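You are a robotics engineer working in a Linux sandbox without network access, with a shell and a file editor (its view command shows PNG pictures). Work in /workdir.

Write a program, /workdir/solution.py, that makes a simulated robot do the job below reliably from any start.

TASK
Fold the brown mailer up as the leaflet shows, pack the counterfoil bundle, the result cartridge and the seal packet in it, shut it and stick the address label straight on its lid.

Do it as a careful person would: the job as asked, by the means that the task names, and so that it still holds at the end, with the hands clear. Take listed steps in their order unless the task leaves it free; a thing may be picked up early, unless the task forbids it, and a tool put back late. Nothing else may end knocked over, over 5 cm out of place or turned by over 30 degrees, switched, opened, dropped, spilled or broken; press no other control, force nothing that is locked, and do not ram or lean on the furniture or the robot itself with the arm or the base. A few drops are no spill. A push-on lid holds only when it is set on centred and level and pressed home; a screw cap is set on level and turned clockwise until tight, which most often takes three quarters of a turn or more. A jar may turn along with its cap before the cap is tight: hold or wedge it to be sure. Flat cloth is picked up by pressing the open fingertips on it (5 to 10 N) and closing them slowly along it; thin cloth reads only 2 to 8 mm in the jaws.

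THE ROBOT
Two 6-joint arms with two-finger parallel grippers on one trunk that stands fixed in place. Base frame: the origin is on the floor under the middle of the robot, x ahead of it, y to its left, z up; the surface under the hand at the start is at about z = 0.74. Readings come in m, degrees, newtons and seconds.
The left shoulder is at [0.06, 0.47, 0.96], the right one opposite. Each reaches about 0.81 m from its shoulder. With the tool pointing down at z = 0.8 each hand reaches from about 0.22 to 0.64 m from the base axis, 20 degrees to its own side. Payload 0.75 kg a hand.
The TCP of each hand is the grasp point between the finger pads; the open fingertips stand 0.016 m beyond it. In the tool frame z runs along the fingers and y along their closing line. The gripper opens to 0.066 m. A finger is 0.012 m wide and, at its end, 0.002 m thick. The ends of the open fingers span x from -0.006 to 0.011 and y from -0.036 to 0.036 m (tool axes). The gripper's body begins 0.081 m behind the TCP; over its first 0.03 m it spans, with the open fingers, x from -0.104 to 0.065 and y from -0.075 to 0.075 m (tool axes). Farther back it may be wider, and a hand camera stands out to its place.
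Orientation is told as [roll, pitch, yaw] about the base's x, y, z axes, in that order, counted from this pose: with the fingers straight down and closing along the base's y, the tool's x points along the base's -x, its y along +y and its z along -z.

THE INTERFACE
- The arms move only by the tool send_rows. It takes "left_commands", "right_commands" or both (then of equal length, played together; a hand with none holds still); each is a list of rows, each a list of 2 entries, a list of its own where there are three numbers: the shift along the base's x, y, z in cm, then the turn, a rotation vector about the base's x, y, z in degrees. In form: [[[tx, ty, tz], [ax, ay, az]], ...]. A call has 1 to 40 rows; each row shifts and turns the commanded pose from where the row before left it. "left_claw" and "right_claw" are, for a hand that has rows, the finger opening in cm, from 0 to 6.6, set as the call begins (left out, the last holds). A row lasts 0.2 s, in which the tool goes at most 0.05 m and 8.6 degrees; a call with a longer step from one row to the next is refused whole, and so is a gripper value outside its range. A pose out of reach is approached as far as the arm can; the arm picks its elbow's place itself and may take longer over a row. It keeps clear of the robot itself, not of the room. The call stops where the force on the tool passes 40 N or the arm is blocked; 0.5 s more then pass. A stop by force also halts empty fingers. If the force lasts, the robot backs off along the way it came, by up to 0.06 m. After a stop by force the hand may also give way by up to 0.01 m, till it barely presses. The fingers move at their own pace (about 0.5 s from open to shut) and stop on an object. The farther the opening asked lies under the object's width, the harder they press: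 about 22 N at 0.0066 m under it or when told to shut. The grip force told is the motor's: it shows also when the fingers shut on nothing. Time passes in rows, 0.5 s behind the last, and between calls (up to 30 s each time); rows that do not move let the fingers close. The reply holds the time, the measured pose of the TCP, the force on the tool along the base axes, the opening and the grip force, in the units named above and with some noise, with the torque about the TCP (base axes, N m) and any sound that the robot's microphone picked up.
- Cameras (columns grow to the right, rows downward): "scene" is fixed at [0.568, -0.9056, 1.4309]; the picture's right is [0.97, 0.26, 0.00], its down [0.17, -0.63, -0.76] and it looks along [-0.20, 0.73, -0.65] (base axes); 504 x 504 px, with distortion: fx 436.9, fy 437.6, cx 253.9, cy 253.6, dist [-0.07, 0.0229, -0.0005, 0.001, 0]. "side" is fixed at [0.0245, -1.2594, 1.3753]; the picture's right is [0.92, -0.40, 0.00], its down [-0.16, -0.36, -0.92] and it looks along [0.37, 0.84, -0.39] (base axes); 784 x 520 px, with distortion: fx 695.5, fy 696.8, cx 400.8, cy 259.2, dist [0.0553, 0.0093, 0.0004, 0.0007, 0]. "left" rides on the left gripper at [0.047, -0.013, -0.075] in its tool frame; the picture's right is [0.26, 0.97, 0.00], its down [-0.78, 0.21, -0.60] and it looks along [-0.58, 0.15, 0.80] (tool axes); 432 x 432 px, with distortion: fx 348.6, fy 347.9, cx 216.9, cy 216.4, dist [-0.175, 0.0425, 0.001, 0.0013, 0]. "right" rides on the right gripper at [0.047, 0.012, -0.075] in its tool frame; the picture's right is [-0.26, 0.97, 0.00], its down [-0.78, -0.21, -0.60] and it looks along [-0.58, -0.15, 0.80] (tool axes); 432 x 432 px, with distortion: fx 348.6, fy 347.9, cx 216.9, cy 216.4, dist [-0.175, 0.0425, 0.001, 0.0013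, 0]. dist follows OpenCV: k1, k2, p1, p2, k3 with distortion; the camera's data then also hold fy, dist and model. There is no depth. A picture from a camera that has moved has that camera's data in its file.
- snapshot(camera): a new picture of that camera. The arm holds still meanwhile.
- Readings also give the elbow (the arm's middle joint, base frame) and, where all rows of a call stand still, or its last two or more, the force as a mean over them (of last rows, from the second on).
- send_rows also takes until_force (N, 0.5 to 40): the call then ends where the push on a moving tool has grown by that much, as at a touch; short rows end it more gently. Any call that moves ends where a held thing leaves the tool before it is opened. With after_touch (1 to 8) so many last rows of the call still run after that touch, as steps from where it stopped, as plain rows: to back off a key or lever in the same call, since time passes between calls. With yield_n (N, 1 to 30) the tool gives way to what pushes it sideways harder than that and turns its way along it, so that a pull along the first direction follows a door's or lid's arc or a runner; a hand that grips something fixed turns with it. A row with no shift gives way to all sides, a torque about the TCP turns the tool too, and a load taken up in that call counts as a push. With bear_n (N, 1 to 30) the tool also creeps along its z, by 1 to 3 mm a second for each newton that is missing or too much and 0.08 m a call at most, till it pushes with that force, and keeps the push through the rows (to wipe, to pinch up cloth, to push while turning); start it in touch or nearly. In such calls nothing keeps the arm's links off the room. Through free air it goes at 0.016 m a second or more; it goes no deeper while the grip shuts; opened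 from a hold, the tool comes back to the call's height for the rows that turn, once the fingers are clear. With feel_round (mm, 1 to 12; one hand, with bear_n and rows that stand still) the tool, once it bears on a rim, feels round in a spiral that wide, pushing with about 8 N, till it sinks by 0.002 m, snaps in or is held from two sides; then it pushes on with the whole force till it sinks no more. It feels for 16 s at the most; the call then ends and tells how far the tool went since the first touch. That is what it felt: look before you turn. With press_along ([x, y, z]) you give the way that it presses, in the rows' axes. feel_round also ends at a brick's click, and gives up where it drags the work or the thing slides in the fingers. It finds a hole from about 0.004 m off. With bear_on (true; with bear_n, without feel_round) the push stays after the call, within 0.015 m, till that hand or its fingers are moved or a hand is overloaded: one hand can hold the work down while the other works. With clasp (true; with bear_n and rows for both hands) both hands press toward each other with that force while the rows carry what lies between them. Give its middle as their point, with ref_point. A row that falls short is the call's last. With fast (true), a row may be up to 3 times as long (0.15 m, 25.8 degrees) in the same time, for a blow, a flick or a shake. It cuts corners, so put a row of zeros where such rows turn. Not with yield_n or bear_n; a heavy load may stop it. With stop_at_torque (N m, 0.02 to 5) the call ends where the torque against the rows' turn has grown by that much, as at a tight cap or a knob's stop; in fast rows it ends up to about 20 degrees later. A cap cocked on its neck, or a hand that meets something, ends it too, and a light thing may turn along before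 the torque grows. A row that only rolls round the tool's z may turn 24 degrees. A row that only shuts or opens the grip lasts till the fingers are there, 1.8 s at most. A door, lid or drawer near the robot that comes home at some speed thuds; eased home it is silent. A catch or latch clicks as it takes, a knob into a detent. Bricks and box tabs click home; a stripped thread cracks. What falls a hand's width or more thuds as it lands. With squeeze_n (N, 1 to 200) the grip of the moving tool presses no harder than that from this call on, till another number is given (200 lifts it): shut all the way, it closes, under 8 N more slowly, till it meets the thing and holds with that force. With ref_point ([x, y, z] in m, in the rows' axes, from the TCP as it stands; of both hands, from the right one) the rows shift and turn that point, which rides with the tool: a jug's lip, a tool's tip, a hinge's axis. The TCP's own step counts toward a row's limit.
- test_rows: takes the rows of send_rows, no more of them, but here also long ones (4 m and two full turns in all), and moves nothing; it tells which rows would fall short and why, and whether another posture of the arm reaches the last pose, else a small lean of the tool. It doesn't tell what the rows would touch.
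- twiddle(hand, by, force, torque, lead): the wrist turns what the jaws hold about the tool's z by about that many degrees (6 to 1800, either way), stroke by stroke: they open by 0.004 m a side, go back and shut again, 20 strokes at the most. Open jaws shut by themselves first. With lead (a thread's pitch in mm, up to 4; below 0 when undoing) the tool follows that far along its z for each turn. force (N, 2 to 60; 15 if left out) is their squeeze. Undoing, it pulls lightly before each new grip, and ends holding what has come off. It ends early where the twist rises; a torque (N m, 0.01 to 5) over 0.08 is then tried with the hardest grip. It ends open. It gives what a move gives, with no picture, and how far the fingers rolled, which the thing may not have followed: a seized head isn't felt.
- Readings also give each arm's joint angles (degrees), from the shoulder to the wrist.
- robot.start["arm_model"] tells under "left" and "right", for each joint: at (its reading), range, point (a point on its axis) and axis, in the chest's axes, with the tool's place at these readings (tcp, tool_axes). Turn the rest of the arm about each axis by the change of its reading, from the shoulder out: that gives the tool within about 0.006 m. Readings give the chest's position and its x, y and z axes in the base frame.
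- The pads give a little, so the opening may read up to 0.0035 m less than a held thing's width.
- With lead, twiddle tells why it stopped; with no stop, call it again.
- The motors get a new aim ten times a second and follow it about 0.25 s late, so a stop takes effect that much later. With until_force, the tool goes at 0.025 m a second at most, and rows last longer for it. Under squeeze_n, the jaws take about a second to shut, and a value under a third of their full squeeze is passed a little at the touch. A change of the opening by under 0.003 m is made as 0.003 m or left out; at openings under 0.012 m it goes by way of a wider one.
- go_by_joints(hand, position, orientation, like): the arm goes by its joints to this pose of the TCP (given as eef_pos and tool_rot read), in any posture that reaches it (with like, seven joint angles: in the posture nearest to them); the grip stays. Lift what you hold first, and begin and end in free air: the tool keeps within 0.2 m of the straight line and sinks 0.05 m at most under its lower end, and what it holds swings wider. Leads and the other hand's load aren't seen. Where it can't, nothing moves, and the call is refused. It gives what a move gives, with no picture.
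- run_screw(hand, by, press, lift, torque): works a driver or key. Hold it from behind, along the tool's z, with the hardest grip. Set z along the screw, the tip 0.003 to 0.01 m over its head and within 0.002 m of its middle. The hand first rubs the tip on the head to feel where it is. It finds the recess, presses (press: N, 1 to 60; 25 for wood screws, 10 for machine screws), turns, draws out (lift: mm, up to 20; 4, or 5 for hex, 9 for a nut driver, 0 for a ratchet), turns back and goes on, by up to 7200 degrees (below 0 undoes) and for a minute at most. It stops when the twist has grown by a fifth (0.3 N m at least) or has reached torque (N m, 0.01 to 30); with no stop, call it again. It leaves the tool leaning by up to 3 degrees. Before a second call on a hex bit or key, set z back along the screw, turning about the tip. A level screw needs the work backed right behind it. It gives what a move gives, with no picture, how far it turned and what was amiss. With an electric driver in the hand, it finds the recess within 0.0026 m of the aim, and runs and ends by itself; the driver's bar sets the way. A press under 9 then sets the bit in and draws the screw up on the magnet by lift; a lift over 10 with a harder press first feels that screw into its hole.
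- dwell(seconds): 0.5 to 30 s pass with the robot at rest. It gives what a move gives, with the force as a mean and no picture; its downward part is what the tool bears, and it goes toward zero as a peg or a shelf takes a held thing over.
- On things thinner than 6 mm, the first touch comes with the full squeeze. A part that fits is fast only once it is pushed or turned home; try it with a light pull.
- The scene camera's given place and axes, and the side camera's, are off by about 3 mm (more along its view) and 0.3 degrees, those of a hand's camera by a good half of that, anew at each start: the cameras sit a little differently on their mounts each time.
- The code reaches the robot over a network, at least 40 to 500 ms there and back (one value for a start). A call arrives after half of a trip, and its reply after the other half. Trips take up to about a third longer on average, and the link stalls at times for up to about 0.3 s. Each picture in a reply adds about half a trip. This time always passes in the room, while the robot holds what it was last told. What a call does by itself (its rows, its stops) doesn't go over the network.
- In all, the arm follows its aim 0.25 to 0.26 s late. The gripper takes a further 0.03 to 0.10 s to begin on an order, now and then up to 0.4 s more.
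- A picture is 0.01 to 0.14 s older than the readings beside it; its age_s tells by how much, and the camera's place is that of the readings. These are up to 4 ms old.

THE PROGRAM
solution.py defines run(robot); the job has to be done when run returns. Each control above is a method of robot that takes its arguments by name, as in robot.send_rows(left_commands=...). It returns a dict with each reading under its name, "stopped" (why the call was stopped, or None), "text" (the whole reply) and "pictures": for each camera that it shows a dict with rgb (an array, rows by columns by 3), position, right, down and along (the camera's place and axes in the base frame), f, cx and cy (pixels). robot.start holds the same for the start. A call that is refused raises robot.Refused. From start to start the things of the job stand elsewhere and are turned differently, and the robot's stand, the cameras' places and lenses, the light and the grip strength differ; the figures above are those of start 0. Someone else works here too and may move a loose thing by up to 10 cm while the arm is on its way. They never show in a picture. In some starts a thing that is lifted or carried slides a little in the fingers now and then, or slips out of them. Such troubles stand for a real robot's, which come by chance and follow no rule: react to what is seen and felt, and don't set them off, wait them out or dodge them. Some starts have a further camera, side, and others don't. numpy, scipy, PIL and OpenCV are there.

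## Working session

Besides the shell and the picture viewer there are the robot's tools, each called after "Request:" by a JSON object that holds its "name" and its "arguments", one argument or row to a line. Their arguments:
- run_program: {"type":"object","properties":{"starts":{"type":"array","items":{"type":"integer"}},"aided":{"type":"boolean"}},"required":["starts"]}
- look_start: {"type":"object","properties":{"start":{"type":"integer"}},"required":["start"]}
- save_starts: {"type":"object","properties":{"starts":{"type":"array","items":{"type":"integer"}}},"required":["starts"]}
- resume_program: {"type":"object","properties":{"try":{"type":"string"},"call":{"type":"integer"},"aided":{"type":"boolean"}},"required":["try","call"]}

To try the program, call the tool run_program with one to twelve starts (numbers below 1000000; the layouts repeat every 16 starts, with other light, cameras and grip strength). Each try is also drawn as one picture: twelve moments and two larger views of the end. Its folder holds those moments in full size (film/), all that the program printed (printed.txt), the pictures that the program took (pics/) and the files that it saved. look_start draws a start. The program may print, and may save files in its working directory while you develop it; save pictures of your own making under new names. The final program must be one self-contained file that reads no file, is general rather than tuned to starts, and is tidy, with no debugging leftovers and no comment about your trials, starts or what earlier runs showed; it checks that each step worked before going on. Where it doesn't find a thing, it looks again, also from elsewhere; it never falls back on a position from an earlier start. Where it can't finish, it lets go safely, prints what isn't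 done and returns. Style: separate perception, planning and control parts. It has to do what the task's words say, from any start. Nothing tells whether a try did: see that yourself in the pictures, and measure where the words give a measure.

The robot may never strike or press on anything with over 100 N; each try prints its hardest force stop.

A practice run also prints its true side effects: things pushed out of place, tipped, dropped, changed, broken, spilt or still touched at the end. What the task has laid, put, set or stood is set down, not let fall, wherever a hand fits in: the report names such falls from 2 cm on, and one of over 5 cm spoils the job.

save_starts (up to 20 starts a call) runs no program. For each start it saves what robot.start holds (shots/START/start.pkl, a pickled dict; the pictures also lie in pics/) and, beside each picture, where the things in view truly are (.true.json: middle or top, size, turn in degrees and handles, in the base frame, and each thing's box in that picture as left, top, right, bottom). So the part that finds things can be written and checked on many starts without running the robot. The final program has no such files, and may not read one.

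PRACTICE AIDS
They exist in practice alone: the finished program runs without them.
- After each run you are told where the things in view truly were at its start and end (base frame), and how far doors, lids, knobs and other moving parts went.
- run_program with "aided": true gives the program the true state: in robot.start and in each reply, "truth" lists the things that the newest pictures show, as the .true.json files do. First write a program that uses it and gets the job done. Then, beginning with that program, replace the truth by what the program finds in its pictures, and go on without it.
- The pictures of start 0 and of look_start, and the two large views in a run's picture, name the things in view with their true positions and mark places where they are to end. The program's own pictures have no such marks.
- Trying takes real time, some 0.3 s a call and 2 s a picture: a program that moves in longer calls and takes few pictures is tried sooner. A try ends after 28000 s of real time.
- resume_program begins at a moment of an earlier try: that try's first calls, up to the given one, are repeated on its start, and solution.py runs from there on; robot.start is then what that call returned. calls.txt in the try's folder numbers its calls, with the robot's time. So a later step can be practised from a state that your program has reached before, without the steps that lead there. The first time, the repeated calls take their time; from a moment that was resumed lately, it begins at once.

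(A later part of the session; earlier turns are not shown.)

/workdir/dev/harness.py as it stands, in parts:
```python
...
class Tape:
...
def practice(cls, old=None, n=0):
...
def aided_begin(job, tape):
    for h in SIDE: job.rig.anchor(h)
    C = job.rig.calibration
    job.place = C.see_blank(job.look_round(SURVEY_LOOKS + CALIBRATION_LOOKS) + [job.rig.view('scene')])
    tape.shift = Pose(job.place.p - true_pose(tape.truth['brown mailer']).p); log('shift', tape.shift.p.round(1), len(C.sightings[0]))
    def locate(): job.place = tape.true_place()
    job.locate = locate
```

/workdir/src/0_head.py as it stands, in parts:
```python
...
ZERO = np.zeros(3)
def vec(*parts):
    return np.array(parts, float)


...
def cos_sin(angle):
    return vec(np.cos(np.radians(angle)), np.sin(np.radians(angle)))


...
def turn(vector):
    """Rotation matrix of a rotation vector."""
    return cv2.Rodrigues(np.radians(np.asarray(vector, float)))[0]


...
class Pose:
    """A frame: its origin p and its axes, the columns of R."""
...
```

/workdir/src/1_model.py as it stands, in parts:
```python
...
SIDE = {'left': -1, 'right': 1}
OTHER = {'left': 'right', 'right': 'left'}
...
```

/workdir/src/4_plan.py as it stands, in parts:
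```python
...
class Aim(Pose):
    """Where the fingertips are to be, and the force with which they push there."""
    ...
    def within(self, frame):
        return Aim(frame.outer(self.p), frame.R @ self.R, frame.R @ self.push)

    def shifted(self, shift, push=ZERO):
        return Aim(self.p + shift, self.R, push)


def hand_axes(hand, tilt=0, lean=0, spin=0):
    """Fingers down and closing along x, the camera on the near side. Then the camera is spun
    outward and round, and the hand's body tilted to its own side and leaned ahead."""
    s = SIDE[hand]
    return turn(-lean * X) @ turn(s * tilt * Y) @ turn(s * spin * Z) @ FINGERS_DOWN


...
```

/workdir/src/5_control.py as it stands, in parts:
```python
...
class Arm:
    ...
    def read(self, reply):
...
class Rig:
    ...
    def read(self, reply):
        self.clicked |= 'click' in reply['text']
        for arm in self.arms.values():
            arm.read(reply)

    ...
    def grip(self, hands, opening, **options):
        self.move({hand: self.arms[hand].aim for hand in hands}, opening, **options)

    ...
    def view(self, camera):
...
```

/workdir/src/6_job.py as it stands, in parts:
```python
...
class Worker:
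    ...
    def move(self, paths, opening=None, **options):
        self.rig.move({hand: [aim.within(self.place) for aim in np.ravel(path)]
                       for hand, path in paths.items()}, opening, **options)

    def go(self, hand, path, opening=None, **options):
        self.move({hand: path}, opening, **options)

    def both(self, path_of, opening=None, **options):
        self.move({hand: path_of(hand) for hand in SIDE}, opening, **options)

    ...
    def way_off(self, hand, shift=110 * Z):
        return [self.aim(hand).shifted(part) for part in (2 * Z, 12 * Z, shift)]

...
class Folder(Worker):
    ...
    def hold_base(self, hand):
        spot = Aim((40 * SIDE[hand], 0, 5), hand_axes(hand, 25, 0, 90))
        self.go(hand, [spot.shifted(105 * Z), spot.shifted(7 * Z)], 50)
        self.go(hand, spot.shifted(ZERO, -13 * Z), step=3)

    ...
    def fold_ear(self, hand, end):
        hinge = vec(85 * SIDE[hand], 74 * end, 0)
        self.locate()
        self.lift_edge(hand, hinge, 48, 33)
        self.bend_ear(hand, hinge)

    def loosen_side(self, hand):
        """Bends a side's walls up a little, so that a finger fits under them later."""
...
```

Request:
{"name": "run_program", "arguments": {
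  "starts": [15,19,10],
  "aided": true
}}

```text
start 15: the program ran to its end; ended at 65 s after 37 calls; force stops 0; side effects: returns box is still touched; picture: runs/043_start15/film.png
truly, at the start (base frame, m): brown mailer middle [0.332, 0.036, 0.741], turned -87.0 degrees; counterfoil bundle middle [0.602, 0.215, 0.748], turned 37.0 degrees; brown mailer inside top [0.336, 0.036, 0.743], turned -87.0 degrees; result cartridge middle [0.462, 0.295, 0.748], turned 29.0 degrees; seal packet middle [0.322, 0.326, 0.748], turned -110.0 degrees; address label middle [0.487, -0.379, 0.815], turned -92.0 degrees; brown mailer right outer wall middle [0.339, -0.085, 0.741], turned to -0.0 degrees (shut 90.0, open 0.0); brown mailer right wall top middle [0.341, -0.121, 0.741], turned to -0.0 degrees (shut 90.0, open 0.0); brown mailer right back ear middle [0.42, -0.067, 0.741], turned to 0.0 degrees (shut 90.0, open 0.0); brown mailer right inner wall middle [0.343, -0.155, 0.741], turned to -0.0 degrees (shut 90.0, open 0.0); brown mailer right front ear middle [0.256, -0.076, 0.741], turned to -0.0 degrees (shut 90.0, open 0.0); brown mailer back wall middle [0.416, 0.041, 0.741], turned to -0.0 degrees (shut 90.0, open 0.0); brown mailer front wall middle [0.248, 0.031, 0.741], turned to 0.0 degrees (shut 90.0, open 0.0); brown mailer right lid wing middle [0.503, -0.055, 0.741], turned to 0.0 degrees (shut 90.0, open 0.0); brown mailer left inner wall middle [0.321, 0.228, 0.741], turned to -0.0 degrees (shut 90.0, open 0.0); brown mailer left wall top middle [0.323, 0.193, 0.741], turned to -0.0 degrees (shut 90.0, open 0.0)
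truly, at the end (base frame, m): brown mailer middle [0.332, 0.036, 0.741], turned -86.0 degrees; counterfoil bundle middle [0.602, 0.215, 0.748], turned 37.0 degrees; brown mailer inside top [0.336, 0.036, 0.743], turned -86.0 degrees; result cartridge middle [0.462, 0.295, 0.748], turned 29.0 degrees; seal packet middle [0.322, 0.326, 0.748], turned -110.0 degrees; address label middle [0.487, -0.379, 0.815], turned -92.0 degrees; brown mailer left outer wall middle [0.325, 0.157, 0.741], turned to 0.0 degrees (shut 90.0, open 0.0); brown mailer right back ear middle [0.42, -0.044, 0.764], turned to 89.7 degrees (shut 90.0, open 0.0); brown mailer front wall middle [0.249, 0.031, 0.742], turned to 0.0 degrees (shut 90.0, open 0.0); brown mailer back wall middle [0.416, 0.041, 0.741], turned to 0.0 degrees (shut 90.0, open 0.0); brown mailer left front ear middle [0.243, 0.138, 0.742], turned to 0.0 degrees (shut 90.0, open 0.0); brown mailer left back ear middle [0.408, 0.148, 0.742], turned to 0.0 degrees (shut 90.0, open 0.0); brown mailer left wall top middle [0.323, 0.192, 0.742], turned to -0.0 degrees (shut 90.0, open 0.0); brown mailer right outer wall middle [0.34, -0.085, 0.742], turned to 0.0 degrees (shut 90.0, open 0.0); brown mailer right lid wing middle [0.505, -0.054, 0.742], turned to 0.0 degrees (shut 90.0, open 0.0); brown mailer right wall top middle [0.342, -0.121, 0.742], turned to -0.0 degrees (shut 90.0, open 0.0)
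truly, parts that move: brown mailer right outer wall turns from 90 (shut) to 0 (open) degrees: -0 at the start, -0 to -0 on the way, 0 at the end; brown mailer right wall top turns from 90 (shut) to 0 (open) degrees: -0 at the start, -0 to -0 on the way, -0 at the end; brown mailer right back ear turns from 90 (shut) to 0 (open) degrees: 0 at the start, 0 to 172 on the way, 89.7 at the end; brown mailer right inner wall turns from 90 (shut) to 0 (open) degrees: -0 at the start, -0 to -0 on the way, -0 at the end; brown mailer right front ear turns from 90 (shut) to 0 (open) degrees: -0 at the start, -0 to -0 on the way, -0 at the end; brown mailer back wall turns from 90 (shut) to 0 (open) degrees: -0 at the start, -0 to -0 on the way, 0 at the end; brown mailer front wall turns from 90 (shut) to 0 (open) degrees: 0 at the start, 0 to 0 on the way, 0 at the end; brown mailer right lid wing turns from 90 (shut) to 0 (open) degrees: 0 at the start, 0 to 0 on the way, 0 at the end

start 19: the program ran to its end; ended at 77 s after 37 calls; force stops 0; side effects: returns box is still touched; picture: runs/043_start19/film.png
truly, at the start (base frame, m): brown mailer middle [0.337, -0.001, 0.741], turned -89.0 degrees; counterfoil bundle middle [0.413, 0.277, 0.748], turned 15.0 degrees; brown mailer inside top [0.341, -0.001, 0.743], turned -89.0 degrees; result cartridge middle [0.472, 0.382, 0.748], turned -10.0 degrees; seal packet middle [0.528, 0.241, 0.748], turned 38.0 degrees; address label middle [0.43, -0.353, 0.815], turned -99.0 degrees; brown mailer right outer wall middle [0.338, -0.122, 0.741], turned to -0.0 degrees (shut 90.0, open 0.0); brown mailer right back ear middle [0.42, -0.108, 0.741], turned to 0.0 degrees (shut 90.0, open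 0.0); brown mailer right wall top middle [0.338, -0.158, 0.741], turned to -0.0 degrees (shut 90.0, open 0.0); brown mailer back wall middle [0.421, 0.0, 0.741], turned to -0.0 degrees (shut 90.0, open 0.0); brown mailer right front ear middle [0.255, -0.11, 0.741], turned to -0.0 degrees (shut 90.0, open 0.0); brown mailer front wall middle [0.253, -0.002, 0.741], turned to -0.0 degrees (shut 90.0, open 0.0); brown mailer right inner wall middle [0.339, -0.193, 0.741], turned to -0.0 degrees (shut 90.0, open 0.0); brown mailer right lid wing middle [0.504, -0.1, 0.741], turned to 0.0 degrees (shut 90.0, open 0.0); brown mailer left wall top middle [0.335, 0.156, 0.741], turned to -0.0 degrees (shut 90.0, open 0.0); brown mailer left inner wall middle [0.334, 0.191, 0.741], turned to -0.0 degrees (shut 90.0, open 0.0)
truly, at the end (base frame, m): brown mailer middle [0.338, -0.002, 0.741], turned -89.0 degrees; counterfoil bundle middle [0.413, 0.277, 0.748], turned 15.0 degrees; brown mailer inside top [0.342, -0.002, 0.743], turned -89.0 degrees; result cartridge middle [0.472, 0.382, 0.748], turned -10.0 degrees; seal packet middle [0.528, 0.241, 0.748], turned 38.0 degrees; address label middle [0.43, -0.353, 0.815], turned -99.0 degrees; brown mailer left outer wall middle [0.336, 0.119, 0.741], turned to 0.0 degrees (shut 90.0, open 0.0); brown mailer right back ear middle [0.422, -0.086, 0.764], turned to 90.0 degrees (shut 90.0, open 0.0); brown mailer front wall middle [0.254, -0.004, 0.742], turned to 0.0 degrees (shut 90.0, open 0.0); brown mailer back wall middle [0.422, -0.001, 0.741], turned to 0.0 degrees (shut 90.0, open 0.0); brown mailer left front ear middle [0.253, 0.104, 0.742], turned to 0.0 degrees (shut 90.0, open 0.0); brown mailer left back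 ear middle [0.418, 0.107, 0.742], turned to 0.0 degrees (shut 90.0, open 0.0); brown mailer left wall top middle [0.335, 0.155, 0.742], turned to -0.0 degrees (shut 90.0, open 0.0); brown mailer right outer wall middle [0.34, -0.123, 0.742], turned to 0.0 degrees (shut 90.0, open 0.0); brown mailer right lid wing middle [0.506, -0.1, 0.742], turned to 0.0 degrees (shut 90.0, open 0.0); brown mailer left inner wall middle [0.334, 0.19, 0.742], turned to -0.0 degrees (shut 90.0, open 0.0)
truly, parts that move: brown mailer right outer wall turns from 90 (shut) to 0 (open) degrees: -0 at the start, -0 to -0 on the way, 0 at the end; brown mailer right back ear turns from 90 (shut) to 0 (open) degrees: 0 at the start, 0 to 172 on the way, 90 at the end; brown mailer right wall top turns from 90 (shut) to 0 (open) degrees: -0 at the start, -0 to -0 on the way, -0 at the end; brown mailer back wall turns from 90 (shut) to 0 (open) degrees: -0 at the start, -0 to -0 on the way, 0 at the end; brown mailer right front ear turns from 90 (shut) to 0 (open) degrees: -0 at the start, -0 to -0 on the way, -0 at the end; brown mailer front wall turns from 90 (shut) to 0 (open) degrees: -0 at the start, -0 to -0 on the way, 0 at the end; brown mailer right inner wall turns from 90 (shut) to 0 (open) degrees: -0 at the start, -0 to -0 on the way, 0 at the end; brown mailer right lid wing turns from 90 (shut) to 0 (open) degrees: 0 at the start, 0 to 0 on the way, 0 at the end

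start 10: the program ran to its end; ended at 61 s after 37 calls; force stops 0; side effects: returns box is still touched; picture: runs/043_start10/film.png
truly, at the start (base frame, m): brown mailer middle [0.316, -0.02, 0.741], turned -115.0 degrees; counterfoil bundle middle [0.254, 0.283, 0.748], turned 102.0 degrees; brown mailer inside top [0.32, -0.022, 0.743], turned -115.0 degrees; result cartridge middle [0.361, 0.35, 0.748], turned 107.0 degrees; seal packet middle [0.476, 0.249, 0.748], turned 10.0 degrees; address label middle [0.409, -0.392, 0.815], turned -93.0 degrees; brown mailer back wall middle [0.392, -0.056, 0.741], turned to -0.0 degrees (shut 90.0, open 0.0); brown mailer right back ear middle [0.346, -0.153, 0.741], turned to 0.0 degrees (shut 90.0, open 0.0); brown mailer right outer wall middle [0.265, -0.13, 0.741], turned to -0.0 degrees (shut 90.0, open 0.0); brown mailer lid middle [0.467, -0.09, 0.741], turned to -0.0 degrees (shut 90.0, open 0.0); brown mailer front wall middle [0.24, 0.015, 0.741], turned to 0.0 degrees (shut 90.0, open 0.0); brown mailer left back ear middle [0.436, 0.043, 0.741], turned to 0.0 degrees (shut 90.0, open 0.0); brown mailer left outer wall middle [0.367, 0.089, 0.741], turned to -0.0 degrees (shut 90.0, open 0.0); brown mailer right wall top middle [0.25, -0.163, 0.741], turned to -0.0 degrees (shut 90.0, open 0.0); brown mailer right lid wing middle [0.424, -0.182, 0.741], turned to 0.0 degrees (shut 90.0, open 0.0); brown mailer right front ear middle [0.196, -0.083, 0.741], turned to -0.0 degrees (shut 90.0, open 0.0)
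truly, at the end (base frame, m): brown mailer middle [0.318, -0.02, 0.741], turned -114.0 degrees; counterfoil bundle middle [0.254, 0.283, 0.748], turned 102.0 degrees; brown mailer inside top [0.322, -0.022, 0.743], turned -114.0 degrees; result cartridge middle [0.361, 0.35, 0.748], turned 107.0 degrees; seal packet middle [0.476, 0.249, 0.748], turned 10.0 degrees; address label middle [0.409, -0.392, 0.815], turned -93.0 degrees; brown mailer left outer wall middle [0.367, 0.091, 0.742], turned to 0.0 degrees (shut 90.0, open 0.0); brown mailer right back ear middle [0.358, -0.132, 0.764], turned to 88.7 degrees (shut 90.0, open 0.0); brown mailer front wall middle [0.242, 0.014, 0.742], turned to 0.0 degrees (shut 90.0, open 0.0); brown mailer back wall middle [0.395, -0.054, 0.741], turned to 0.0 degrees (shut 90.0, open 0.0); brown mailer left front ear middle [0.287, 0.112, 0.742], turned to 0.0 degrees (shut 90.0, open 0.0); brown mailer left back ear middle [0.437, 0.045, 0.742], turned to 0.0 degrees (shut 90.0, open 0.0); brown mailer left wall top middle [0.382, 0.123, 0.742], turned to -0.0 degrees (shut 90.0, open 0.0); brown mailer right outer wall middle [0.269, -0.13, 0.742], turned to 0.0 degrees (shut 90.0, open 0.0); brown mailer right lid wing middle [0.428, -0.18, 0.742], turned to 0.0 degrees (shut 90.0, open 0.0); brown mailer left inner wall middle [0.396, 0.155, 0.742], turned to -0.0 degrees (shut 90.0, open 0.0)
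truly, parts that move: brown mailer back wall turns from 90 (shut) to 0 (open) degrees: -0 at the start, -0 to -0 on the way, 0 at the end; brown mailer right back ear turns from 90 (shut) to 0 (open) degrees: 0 at the start, 0 to 172 on the way, 88.7 at the end; brown mailer right outer wall turns from 90 (shut) to 0 (open) degrees: -0 at the start, -0 to -0 on the way, 0 at the end; brown mailer lid turns from 90 (shut) to 0 (open) degrees: -0 at the start, -0 to -0 on the way, 0 at the end; brown mailer front wall turns from 90 (shut) to 0 (open) degrees: 0 at the start, 0 to 0 on the way, 0 at the end; brown mailer left back ear turns from 90 (shut) to 0 (open) degrees: 0 at the start, 0 to 0 on the way, 0 at the end; brown mailer left outer wall turns from 90 (shut) to 0 (open) degrees: -0 at the start, -0 to -0 on the way, 0 at the end; brown mailer right wall top turns from 90 (shut) to 0 (open) degrees: -0 at the start, -0 to -0 on the way, -0 at the end
```

```bash
cd /workdir; for d in runs/043*; do echo $d; grep shift $d/log.txt; tail -5 $d/log.txt | cut -c1-120; done
```

```text
runs/043_start10
shift [3.4 2.6 0. ] 15
32 lift_edge |R 113,69,44 e0,-1,0 F-5,2,-3 w66 | rbe=11
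33 bend_ear |R 65,71,49 e3,0,-2 F7,-1,2 w66 | rbe=75
34 bend_ear |R 23,72,22 e2,0,3 F15,-5,14 w66 | rbe=172
35 bend_ear |R 75,72,48 e0,1,-1 F-6,2,-4 w66 | rbe=89
36 bend_ear |R 85,73,98 e1,2,-1 F-5,2,-3 w66 | 
runs/043_start15
shift [ 7.2 -6.2  0. ] 14
32 lift_edge |R 111,73,47 e-1,0,0 F-4,5,-3 w66 | rbe=12
33 bend_ear |R 65,75,50 e4,2,-1 F6,-5,2 w66 | rbe=77
34 bend_ear |R 23,78,25 e3,5,5 F8,-6,10 w66 | rbe=172
35 bend_ear |R 74,72,48 e0,-1,-1 F-5,7,-4 w66 | rbe=90
36 bend_ear |R 85,71,98 e2,-1,-1 F-4,5,-3 w66 | 
runs/043_start19
shift [-2.   8.8  0. ] 15
32 lift_edge |R 111,72,43 e0,-1,0 F-5,5,-3 w66 | rbe=9
33 bend_ear |R 63,75,50 e4,2,-2 F5,-5,2 w66 | rbe=79
34 bend_ear |R 22,75,21 e3,2,2 F5,-3,6 w66 | rbe=172
35 bend_ear |R 74,74,48 e1,1,-1 F-4,6,-3 w66 | rbe=90
36 bend_ear |R 83,72,98 e1,-1,-1 F-4,4,-3 w66 | 
```

```bash
cd /workdir
python3 - <<'E'
s=open('/workdir/src/4_plan.py').read()
s+='''def ear_point(hand, end, wall, out=40, up=12):
    """A point on an upright ear of the front (end -1) or back wall: out from the wall and up it."""
    c, n = cos_sin(wall)
    return vec(85 * SIDE[hand], end * (51.5 + up * c - out * n), 1.5 + up * n + out * c)


def across_ears(hand, lean, opening, force=0):
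    """A hand laid on its side, with a finger on the top edge of each of that side's ears.
    Leaning it lifts the near finger."""
    s = SIDE[hand]
    pivot = Pose((85 * s, opening / 2, 64), turn(-lean * X))
    aim = Aim((-13 * s, -opening / 2, 4), hand_axes(hand, 70, 0, 90)).within(pivot)
    return aim.shifted(ZERO, -force * Z)


'''
open('/workdir/src/4_plan.py','w').write(s)
s=open('/workdir/src/6_job.py').read().rstrip('\n')+'''

    def swing_wall(self, hands, end, walls, leans, spin):
        """Pinches ears and turns their wall up by pressing down on them."""
        def at(hand, wall, force=0):
            axes = hand_axes(hand, 0, np.interp(wall, walls, leans), spin)
            return Aim(ear_point(hand, end, wall), axes, -force * Z)

        self.locate()
        self.move({hand: [at(hand, walls[0]).shifted(70 * Z), at(hand, walls[0])]
                   for hand in hands}, 26)
        self.rig.grip(hands, 0)
        for part in np.linspace(walls[0], walls[-1], 10)[1:].reshape(3, 3):
            self.move({hand: [at(hand, wall, np.interp(wall - walls[0], (0, 45), (4, 16)) / len(hands))
                              for wall in part] for hand in hands}, step=3, twist=3)
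        return at

    def crease_front(self):
        for walls, leans in (((0, 55), (-30, 25)), ((25, 90), (-33, 25))):
            at = self.swing_wall(SIDE, -1, walls, leans, 0)
            back = np.linspace(walls[1], .55 * (walls[1] - 10), 4)
            self.both(lambda hand: [at(hand, wall) for wall in back])
            self.rig.grip(SIDE, 26)
            self.both(lambda hand: self.way_off(hand, 70 * Z))


'''
open('/workdir/src/6_job.py','w').write(s)
E
cat > dev/x2.py <<'E'
def drag(job,dy):
    B=lambda y,z,f=0:(lambda h:Aim((100*SIDE[h],y,z),hand_axes(h,22),-f*Z))
    job.both(B(0,50),12); job.both(B(0,14),step=15); job.both(B(0,5,5),step=4); job.both(B(dy,5,5),step=8); job.both(B(dy,90)); job.locate()
def flat(job,tape):
    aided_begin(job,tape); job.both(lambda h:Aim((150*SIDE[h],0,130),hand_axes(h,12))); drag(job,395-job.place.p[1])
    for h in SIDE:
        o=OTHER[h]; job.go(h,Aim((150*SIDE[h],0,130),hand_axes(h,12)),66); job.locate(); job.hold_base(o); job.rig.view(h)
        for end in (1,-1): job.fold_ear(h,end); job.rig.view(h)
        job.loosen_side(h); job.rig.view(h); job.go(o,job.way_off(o,130*Z))
    job.both(lambda h:Aim((170*SIDE[h],-60,140),hand_axes(h,15))); job.rig.view('left'); job.rig.view('right'); job.rig.view('scene')
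    job.crease_front()
    job.both(lambda h:[Aim((130*SIDE[h],40,140),hand_axes(h,0,0,c)) for c in (0,180)],66); job.rig.view('left'); job.rig.view('right')
    return job.swing_wall(SIDE,1,(0,35,90),(10,-22,-22),180)
E
cat > dev/x3.py <<'E'
@practice(Folder)
def run(job,tape):
    at=flat(job,tape); rig=job.rig
    job.move({'left':at('left',90),'right':at('right',90,16)}); rig.grip(['left'],20); job.go('left',job.way_off('left',vec(0,-35,90)))
    a=across_ears('left',8,64)
    job.go('left',[Aim((-170,-30,130),hand_axes('left',10,0,170)),a.shifted(vec(-75,0,55)),a.shifted(vec(-50,0,12))],64); rig.view('left')
    job.locate(); job.go('left',a.shifted(8*Z),step=10); rig.view('left')
    job.go('left',a,step=3); job.go('left',across_ears('left',8,64,10)); job.go('left',across_ears('left',8,64,20)); rig.view('left')
    job.go('right',job.aim('right').shifted(ZERO)); rig.grip(['right'],20); job.go('right',job.way_off('right',vec(0,-35,90))); rig.view('left')
    at=job.swing_wall(['right'],-1,(45,90),(-28,-5),180); rig.view('left')
    for l in (4,2,0): job.go('left',across_ears('left',l,64,20),twist=1)
    job.go('right',job.aim('right').shifted(ZERO)); rig.grip(['right'],20); job.go('right',job.way_off('right',vec(0,-15,100))); rig.view('left'); rig.view('scene')
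E
sed -i 's#dev/\$1.py#$(for a in "$@"; do echo dev/$a.py; done)#' build; ./build x2 x3; python3 dev/mock.py
```

```text
149 run |R 85,-11,14 e0,0,0 F0,0,0 w0 | 
150 run |R 85,-11,14 e0,0,0 F0,0,0 w20 | 
151 run |R 85,-27,114 e0,0,0 F0,0,0 w20 | 
mock ok 153 calls 274 s
```

```bash
cd /workdir && ls -la . src dev && wc -l src/* dev/*.py
```

```text
# NOTES (working notes, not part of the solution)
Leaflet: 1 flat; 2 front+back walls up; 3 ears in; 4 outer side walls up; 5 inner walls rolled in (tabs click); 6 lid wings + tuck flap folded; 7 lid shut (wings+flap INSIDE); 8 label on lid, long side (75) across the lid depth, ~22 mm right of middle.
Mailer frame (truth yaw = direction of +x "right"; +y towards lid): base +-.088 x +-.0515; ears hinge x=+-.085; outer wall .088-.153; top .153-.160; inner .160-.2236;
back wall y .0515-.1165; lid .1165-.2163 (+-.077); tuck .2163-.274. card ~3mm. table z=.74
Items: bundle(pink) 85x45x16, cartridge(blue) 68x44x17, packet(green) 75x36x16; label 55x75 at z=.815 on feeder (120x118x75), overhanging to the robot side.
shots/0..15 = save_starts of all 16 layouts (all layouts now count as "shown"). start 13 has mailer yaw +43, others -120..-39. start 3, 15 are near (0.335,0,-90).
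API: snapshot reply has only pictures/truth (no readings); send_rows reply has no pictures. run_program reply prints tail of stdout -> log to file instead.
.:
total 104
drwxr-xr-x 10 agent agent  4096 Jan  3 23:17 .
drwxr-xr-x 22 root  root   4096 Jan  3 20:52 ..
drwxr-xr-x  2 agent agent  4096 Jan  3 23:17 __pycache__
-rwxr-xr-x  1 agent agent   202 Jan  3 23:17 build
drwxr-xr-x  2 agent agent  4096 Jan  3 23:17 dev
-rwxr-xr-x  1 agent agent    47 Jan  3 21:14 lg
-rwxr-xr-x  1 agent agent   129 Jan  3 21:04 mk.sh
drwxr-xr-x  2 agent agent  4096 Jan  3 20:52 pics
drwxr-xr-x 53 agent agent  4096 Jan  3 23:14 runs
drwxr-xr-x 18 agent agent  4096 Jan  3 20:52 shots
-rw-r--r--  1 agent agent 41464 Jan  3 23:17 solution.py
drwxr-xr-x  2 agent agent  4096 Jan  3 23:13 src
drwxr-xr-x  3 agent agent  4096 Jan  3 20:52 start0
drwxr-xr-x  3 agent agent  4096 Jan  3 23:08 tmp

dev:
total 156
drwxr-xr-x  2 agent agent 4096 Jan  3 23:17 .
drwxr-xr-x 10 agent agent 4096 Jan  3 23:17 ..
-rw-r--r--  1 agent agent 6529 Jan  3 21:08 base.py
-rw-r--r--  1 agent agent 1627 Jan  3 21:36 box.py
-rw-r--r--  1 agent agent 2443 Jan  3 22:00 coll.py
-rw-r--r--  1 agent agent 8302 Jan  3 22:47 ctl.py
-rw-r--r--  1 agent agent 1174 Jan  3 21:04 e1.py
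-rw-r--r--  1 agent agent 1212 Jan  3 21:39 e10.py
-rw-r--r--  1 agent agent  700 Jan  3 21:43 e11.py
-rw-r--r--  1 agent agent 1586 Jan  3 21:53 e12.py
-rw-r--r--  1 agent agent  874 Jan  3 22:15 e13.py
-rw-r--r--  1 agent agent 1063 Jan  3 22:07 e14.py
-rw-r--r--  1 agent agent  603 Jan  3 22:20 e15.py
-rw-r--r--  1 agent agent 1571 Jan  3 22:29 e16.py
-rw-r--r--  1 agent agent 2470 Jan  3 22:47 e17.py
-rw-r--r--  1 agent agent 3643 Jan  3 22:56 e18.py
-rw-r--r--  1 agent agent 1139 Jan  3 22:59 e19.py
-rw-r--r--  1 agent agent 1362 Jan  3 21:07 e2.py
-rw-r--r--  1 agent agent 1429 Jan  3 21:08 e3.py
-rw-r--r--  1 agent agent 1014 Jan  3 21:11 e4.py
-rw-r--r--  1 agent agent 1917 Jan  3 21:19 e5.py
-rw-r--r--  1 agent agent 1385 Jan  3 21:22 e6.py
-rw-r--r--  1 agent agent 1748 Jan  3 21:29 e7.py
-rw-r--r--  1 agent agent 1176 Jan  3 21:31 e8.py
-rw-r--r--  1 agent agent 1983 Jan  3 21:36 e9.py
-rw-r--r--  1 agent agent 3892 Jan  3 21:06 flatfit.py
-rw-r--r--  1 agent agent 4243 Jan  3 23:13 harness.py
-rw-r--r--  1 agent agent 2970 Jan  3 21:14 kin.py
-rw-r--r--  1 agent agent  759 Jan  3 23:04 lib.py
-rw-r--r--  1 agent agent 3038 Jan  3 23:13 mock.py
-rw-r--r--  1 agent agent 3949 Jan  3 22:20 steps.py
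-rw-r--r--  1 agent agent  632 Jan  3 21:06 view.py
-rw-r--r--  1 agent agent  227 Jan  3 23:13 x1.py
-rw-r--r--  1 agent agent 1007 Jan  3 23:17 x2.py
-rw-r--r--  1 agent agent 1044 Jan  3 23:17 x3.py

src:
total 48
drwxr-xr-x  2 agent agent  4096 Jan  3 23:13 .
drwxr-xr-x 10 agent agent  4096 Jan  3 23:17 ..
-rw-r--r--  1 agent agent  3302 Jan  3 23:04 0_head.py
-rw-r--r--  1 agent agent  2688 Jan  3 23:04 1_model.py
-rw-r--r--  1 agent agent 12061 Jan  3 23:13 2_see.py
-rw-r--r--  1 agent agent  2550 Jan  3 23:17 4_plan.py
-rw-r--r--  1 agent agent  8061 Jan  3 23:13 5_control.py
-rw-r--r--  1 agent agent  6508 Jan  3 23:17 6_job.py
   118 src/0_head.py
    60 src/1_model.py
   241 src/2_see.py
    62 src/4_plan.py
   178 src/5_control.py
   148 src/6_job.py
   115 dev/base.py
    24 dev/box.py
    39 dev/coll.py
   132 dev/ctl.py
    22 dev/e1.py
    22 dev/e10.py
     9 dev/e11.py
    23 dev/e12.py
    14 dev/e13.py
    17 dev/e14.py
    12 dev/e15.py
    20 dev/e16.py
    37 dev/e17.py
    58 dev/e18.py
    17 dev/e19.py
    22 dev/e2.py
    20 dev/e3.py
    19 dev/e4.py
    34 dev/e5.py
    24 dev/e6.py
    30 dev/e7.py
    25 dev/e8.py
    29 dev/e9.py
    60 dev/flatfit.py
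    63 dev/harness.py
    55 dev/kin.py
    11 dev/lib.py
    41 dev/mock.py
    60 dev/steps.py
    11 dev/view.py
     5 dev/x1.py
    13 dev/x2.py
    12 dev/x3.py
  1902 total
```

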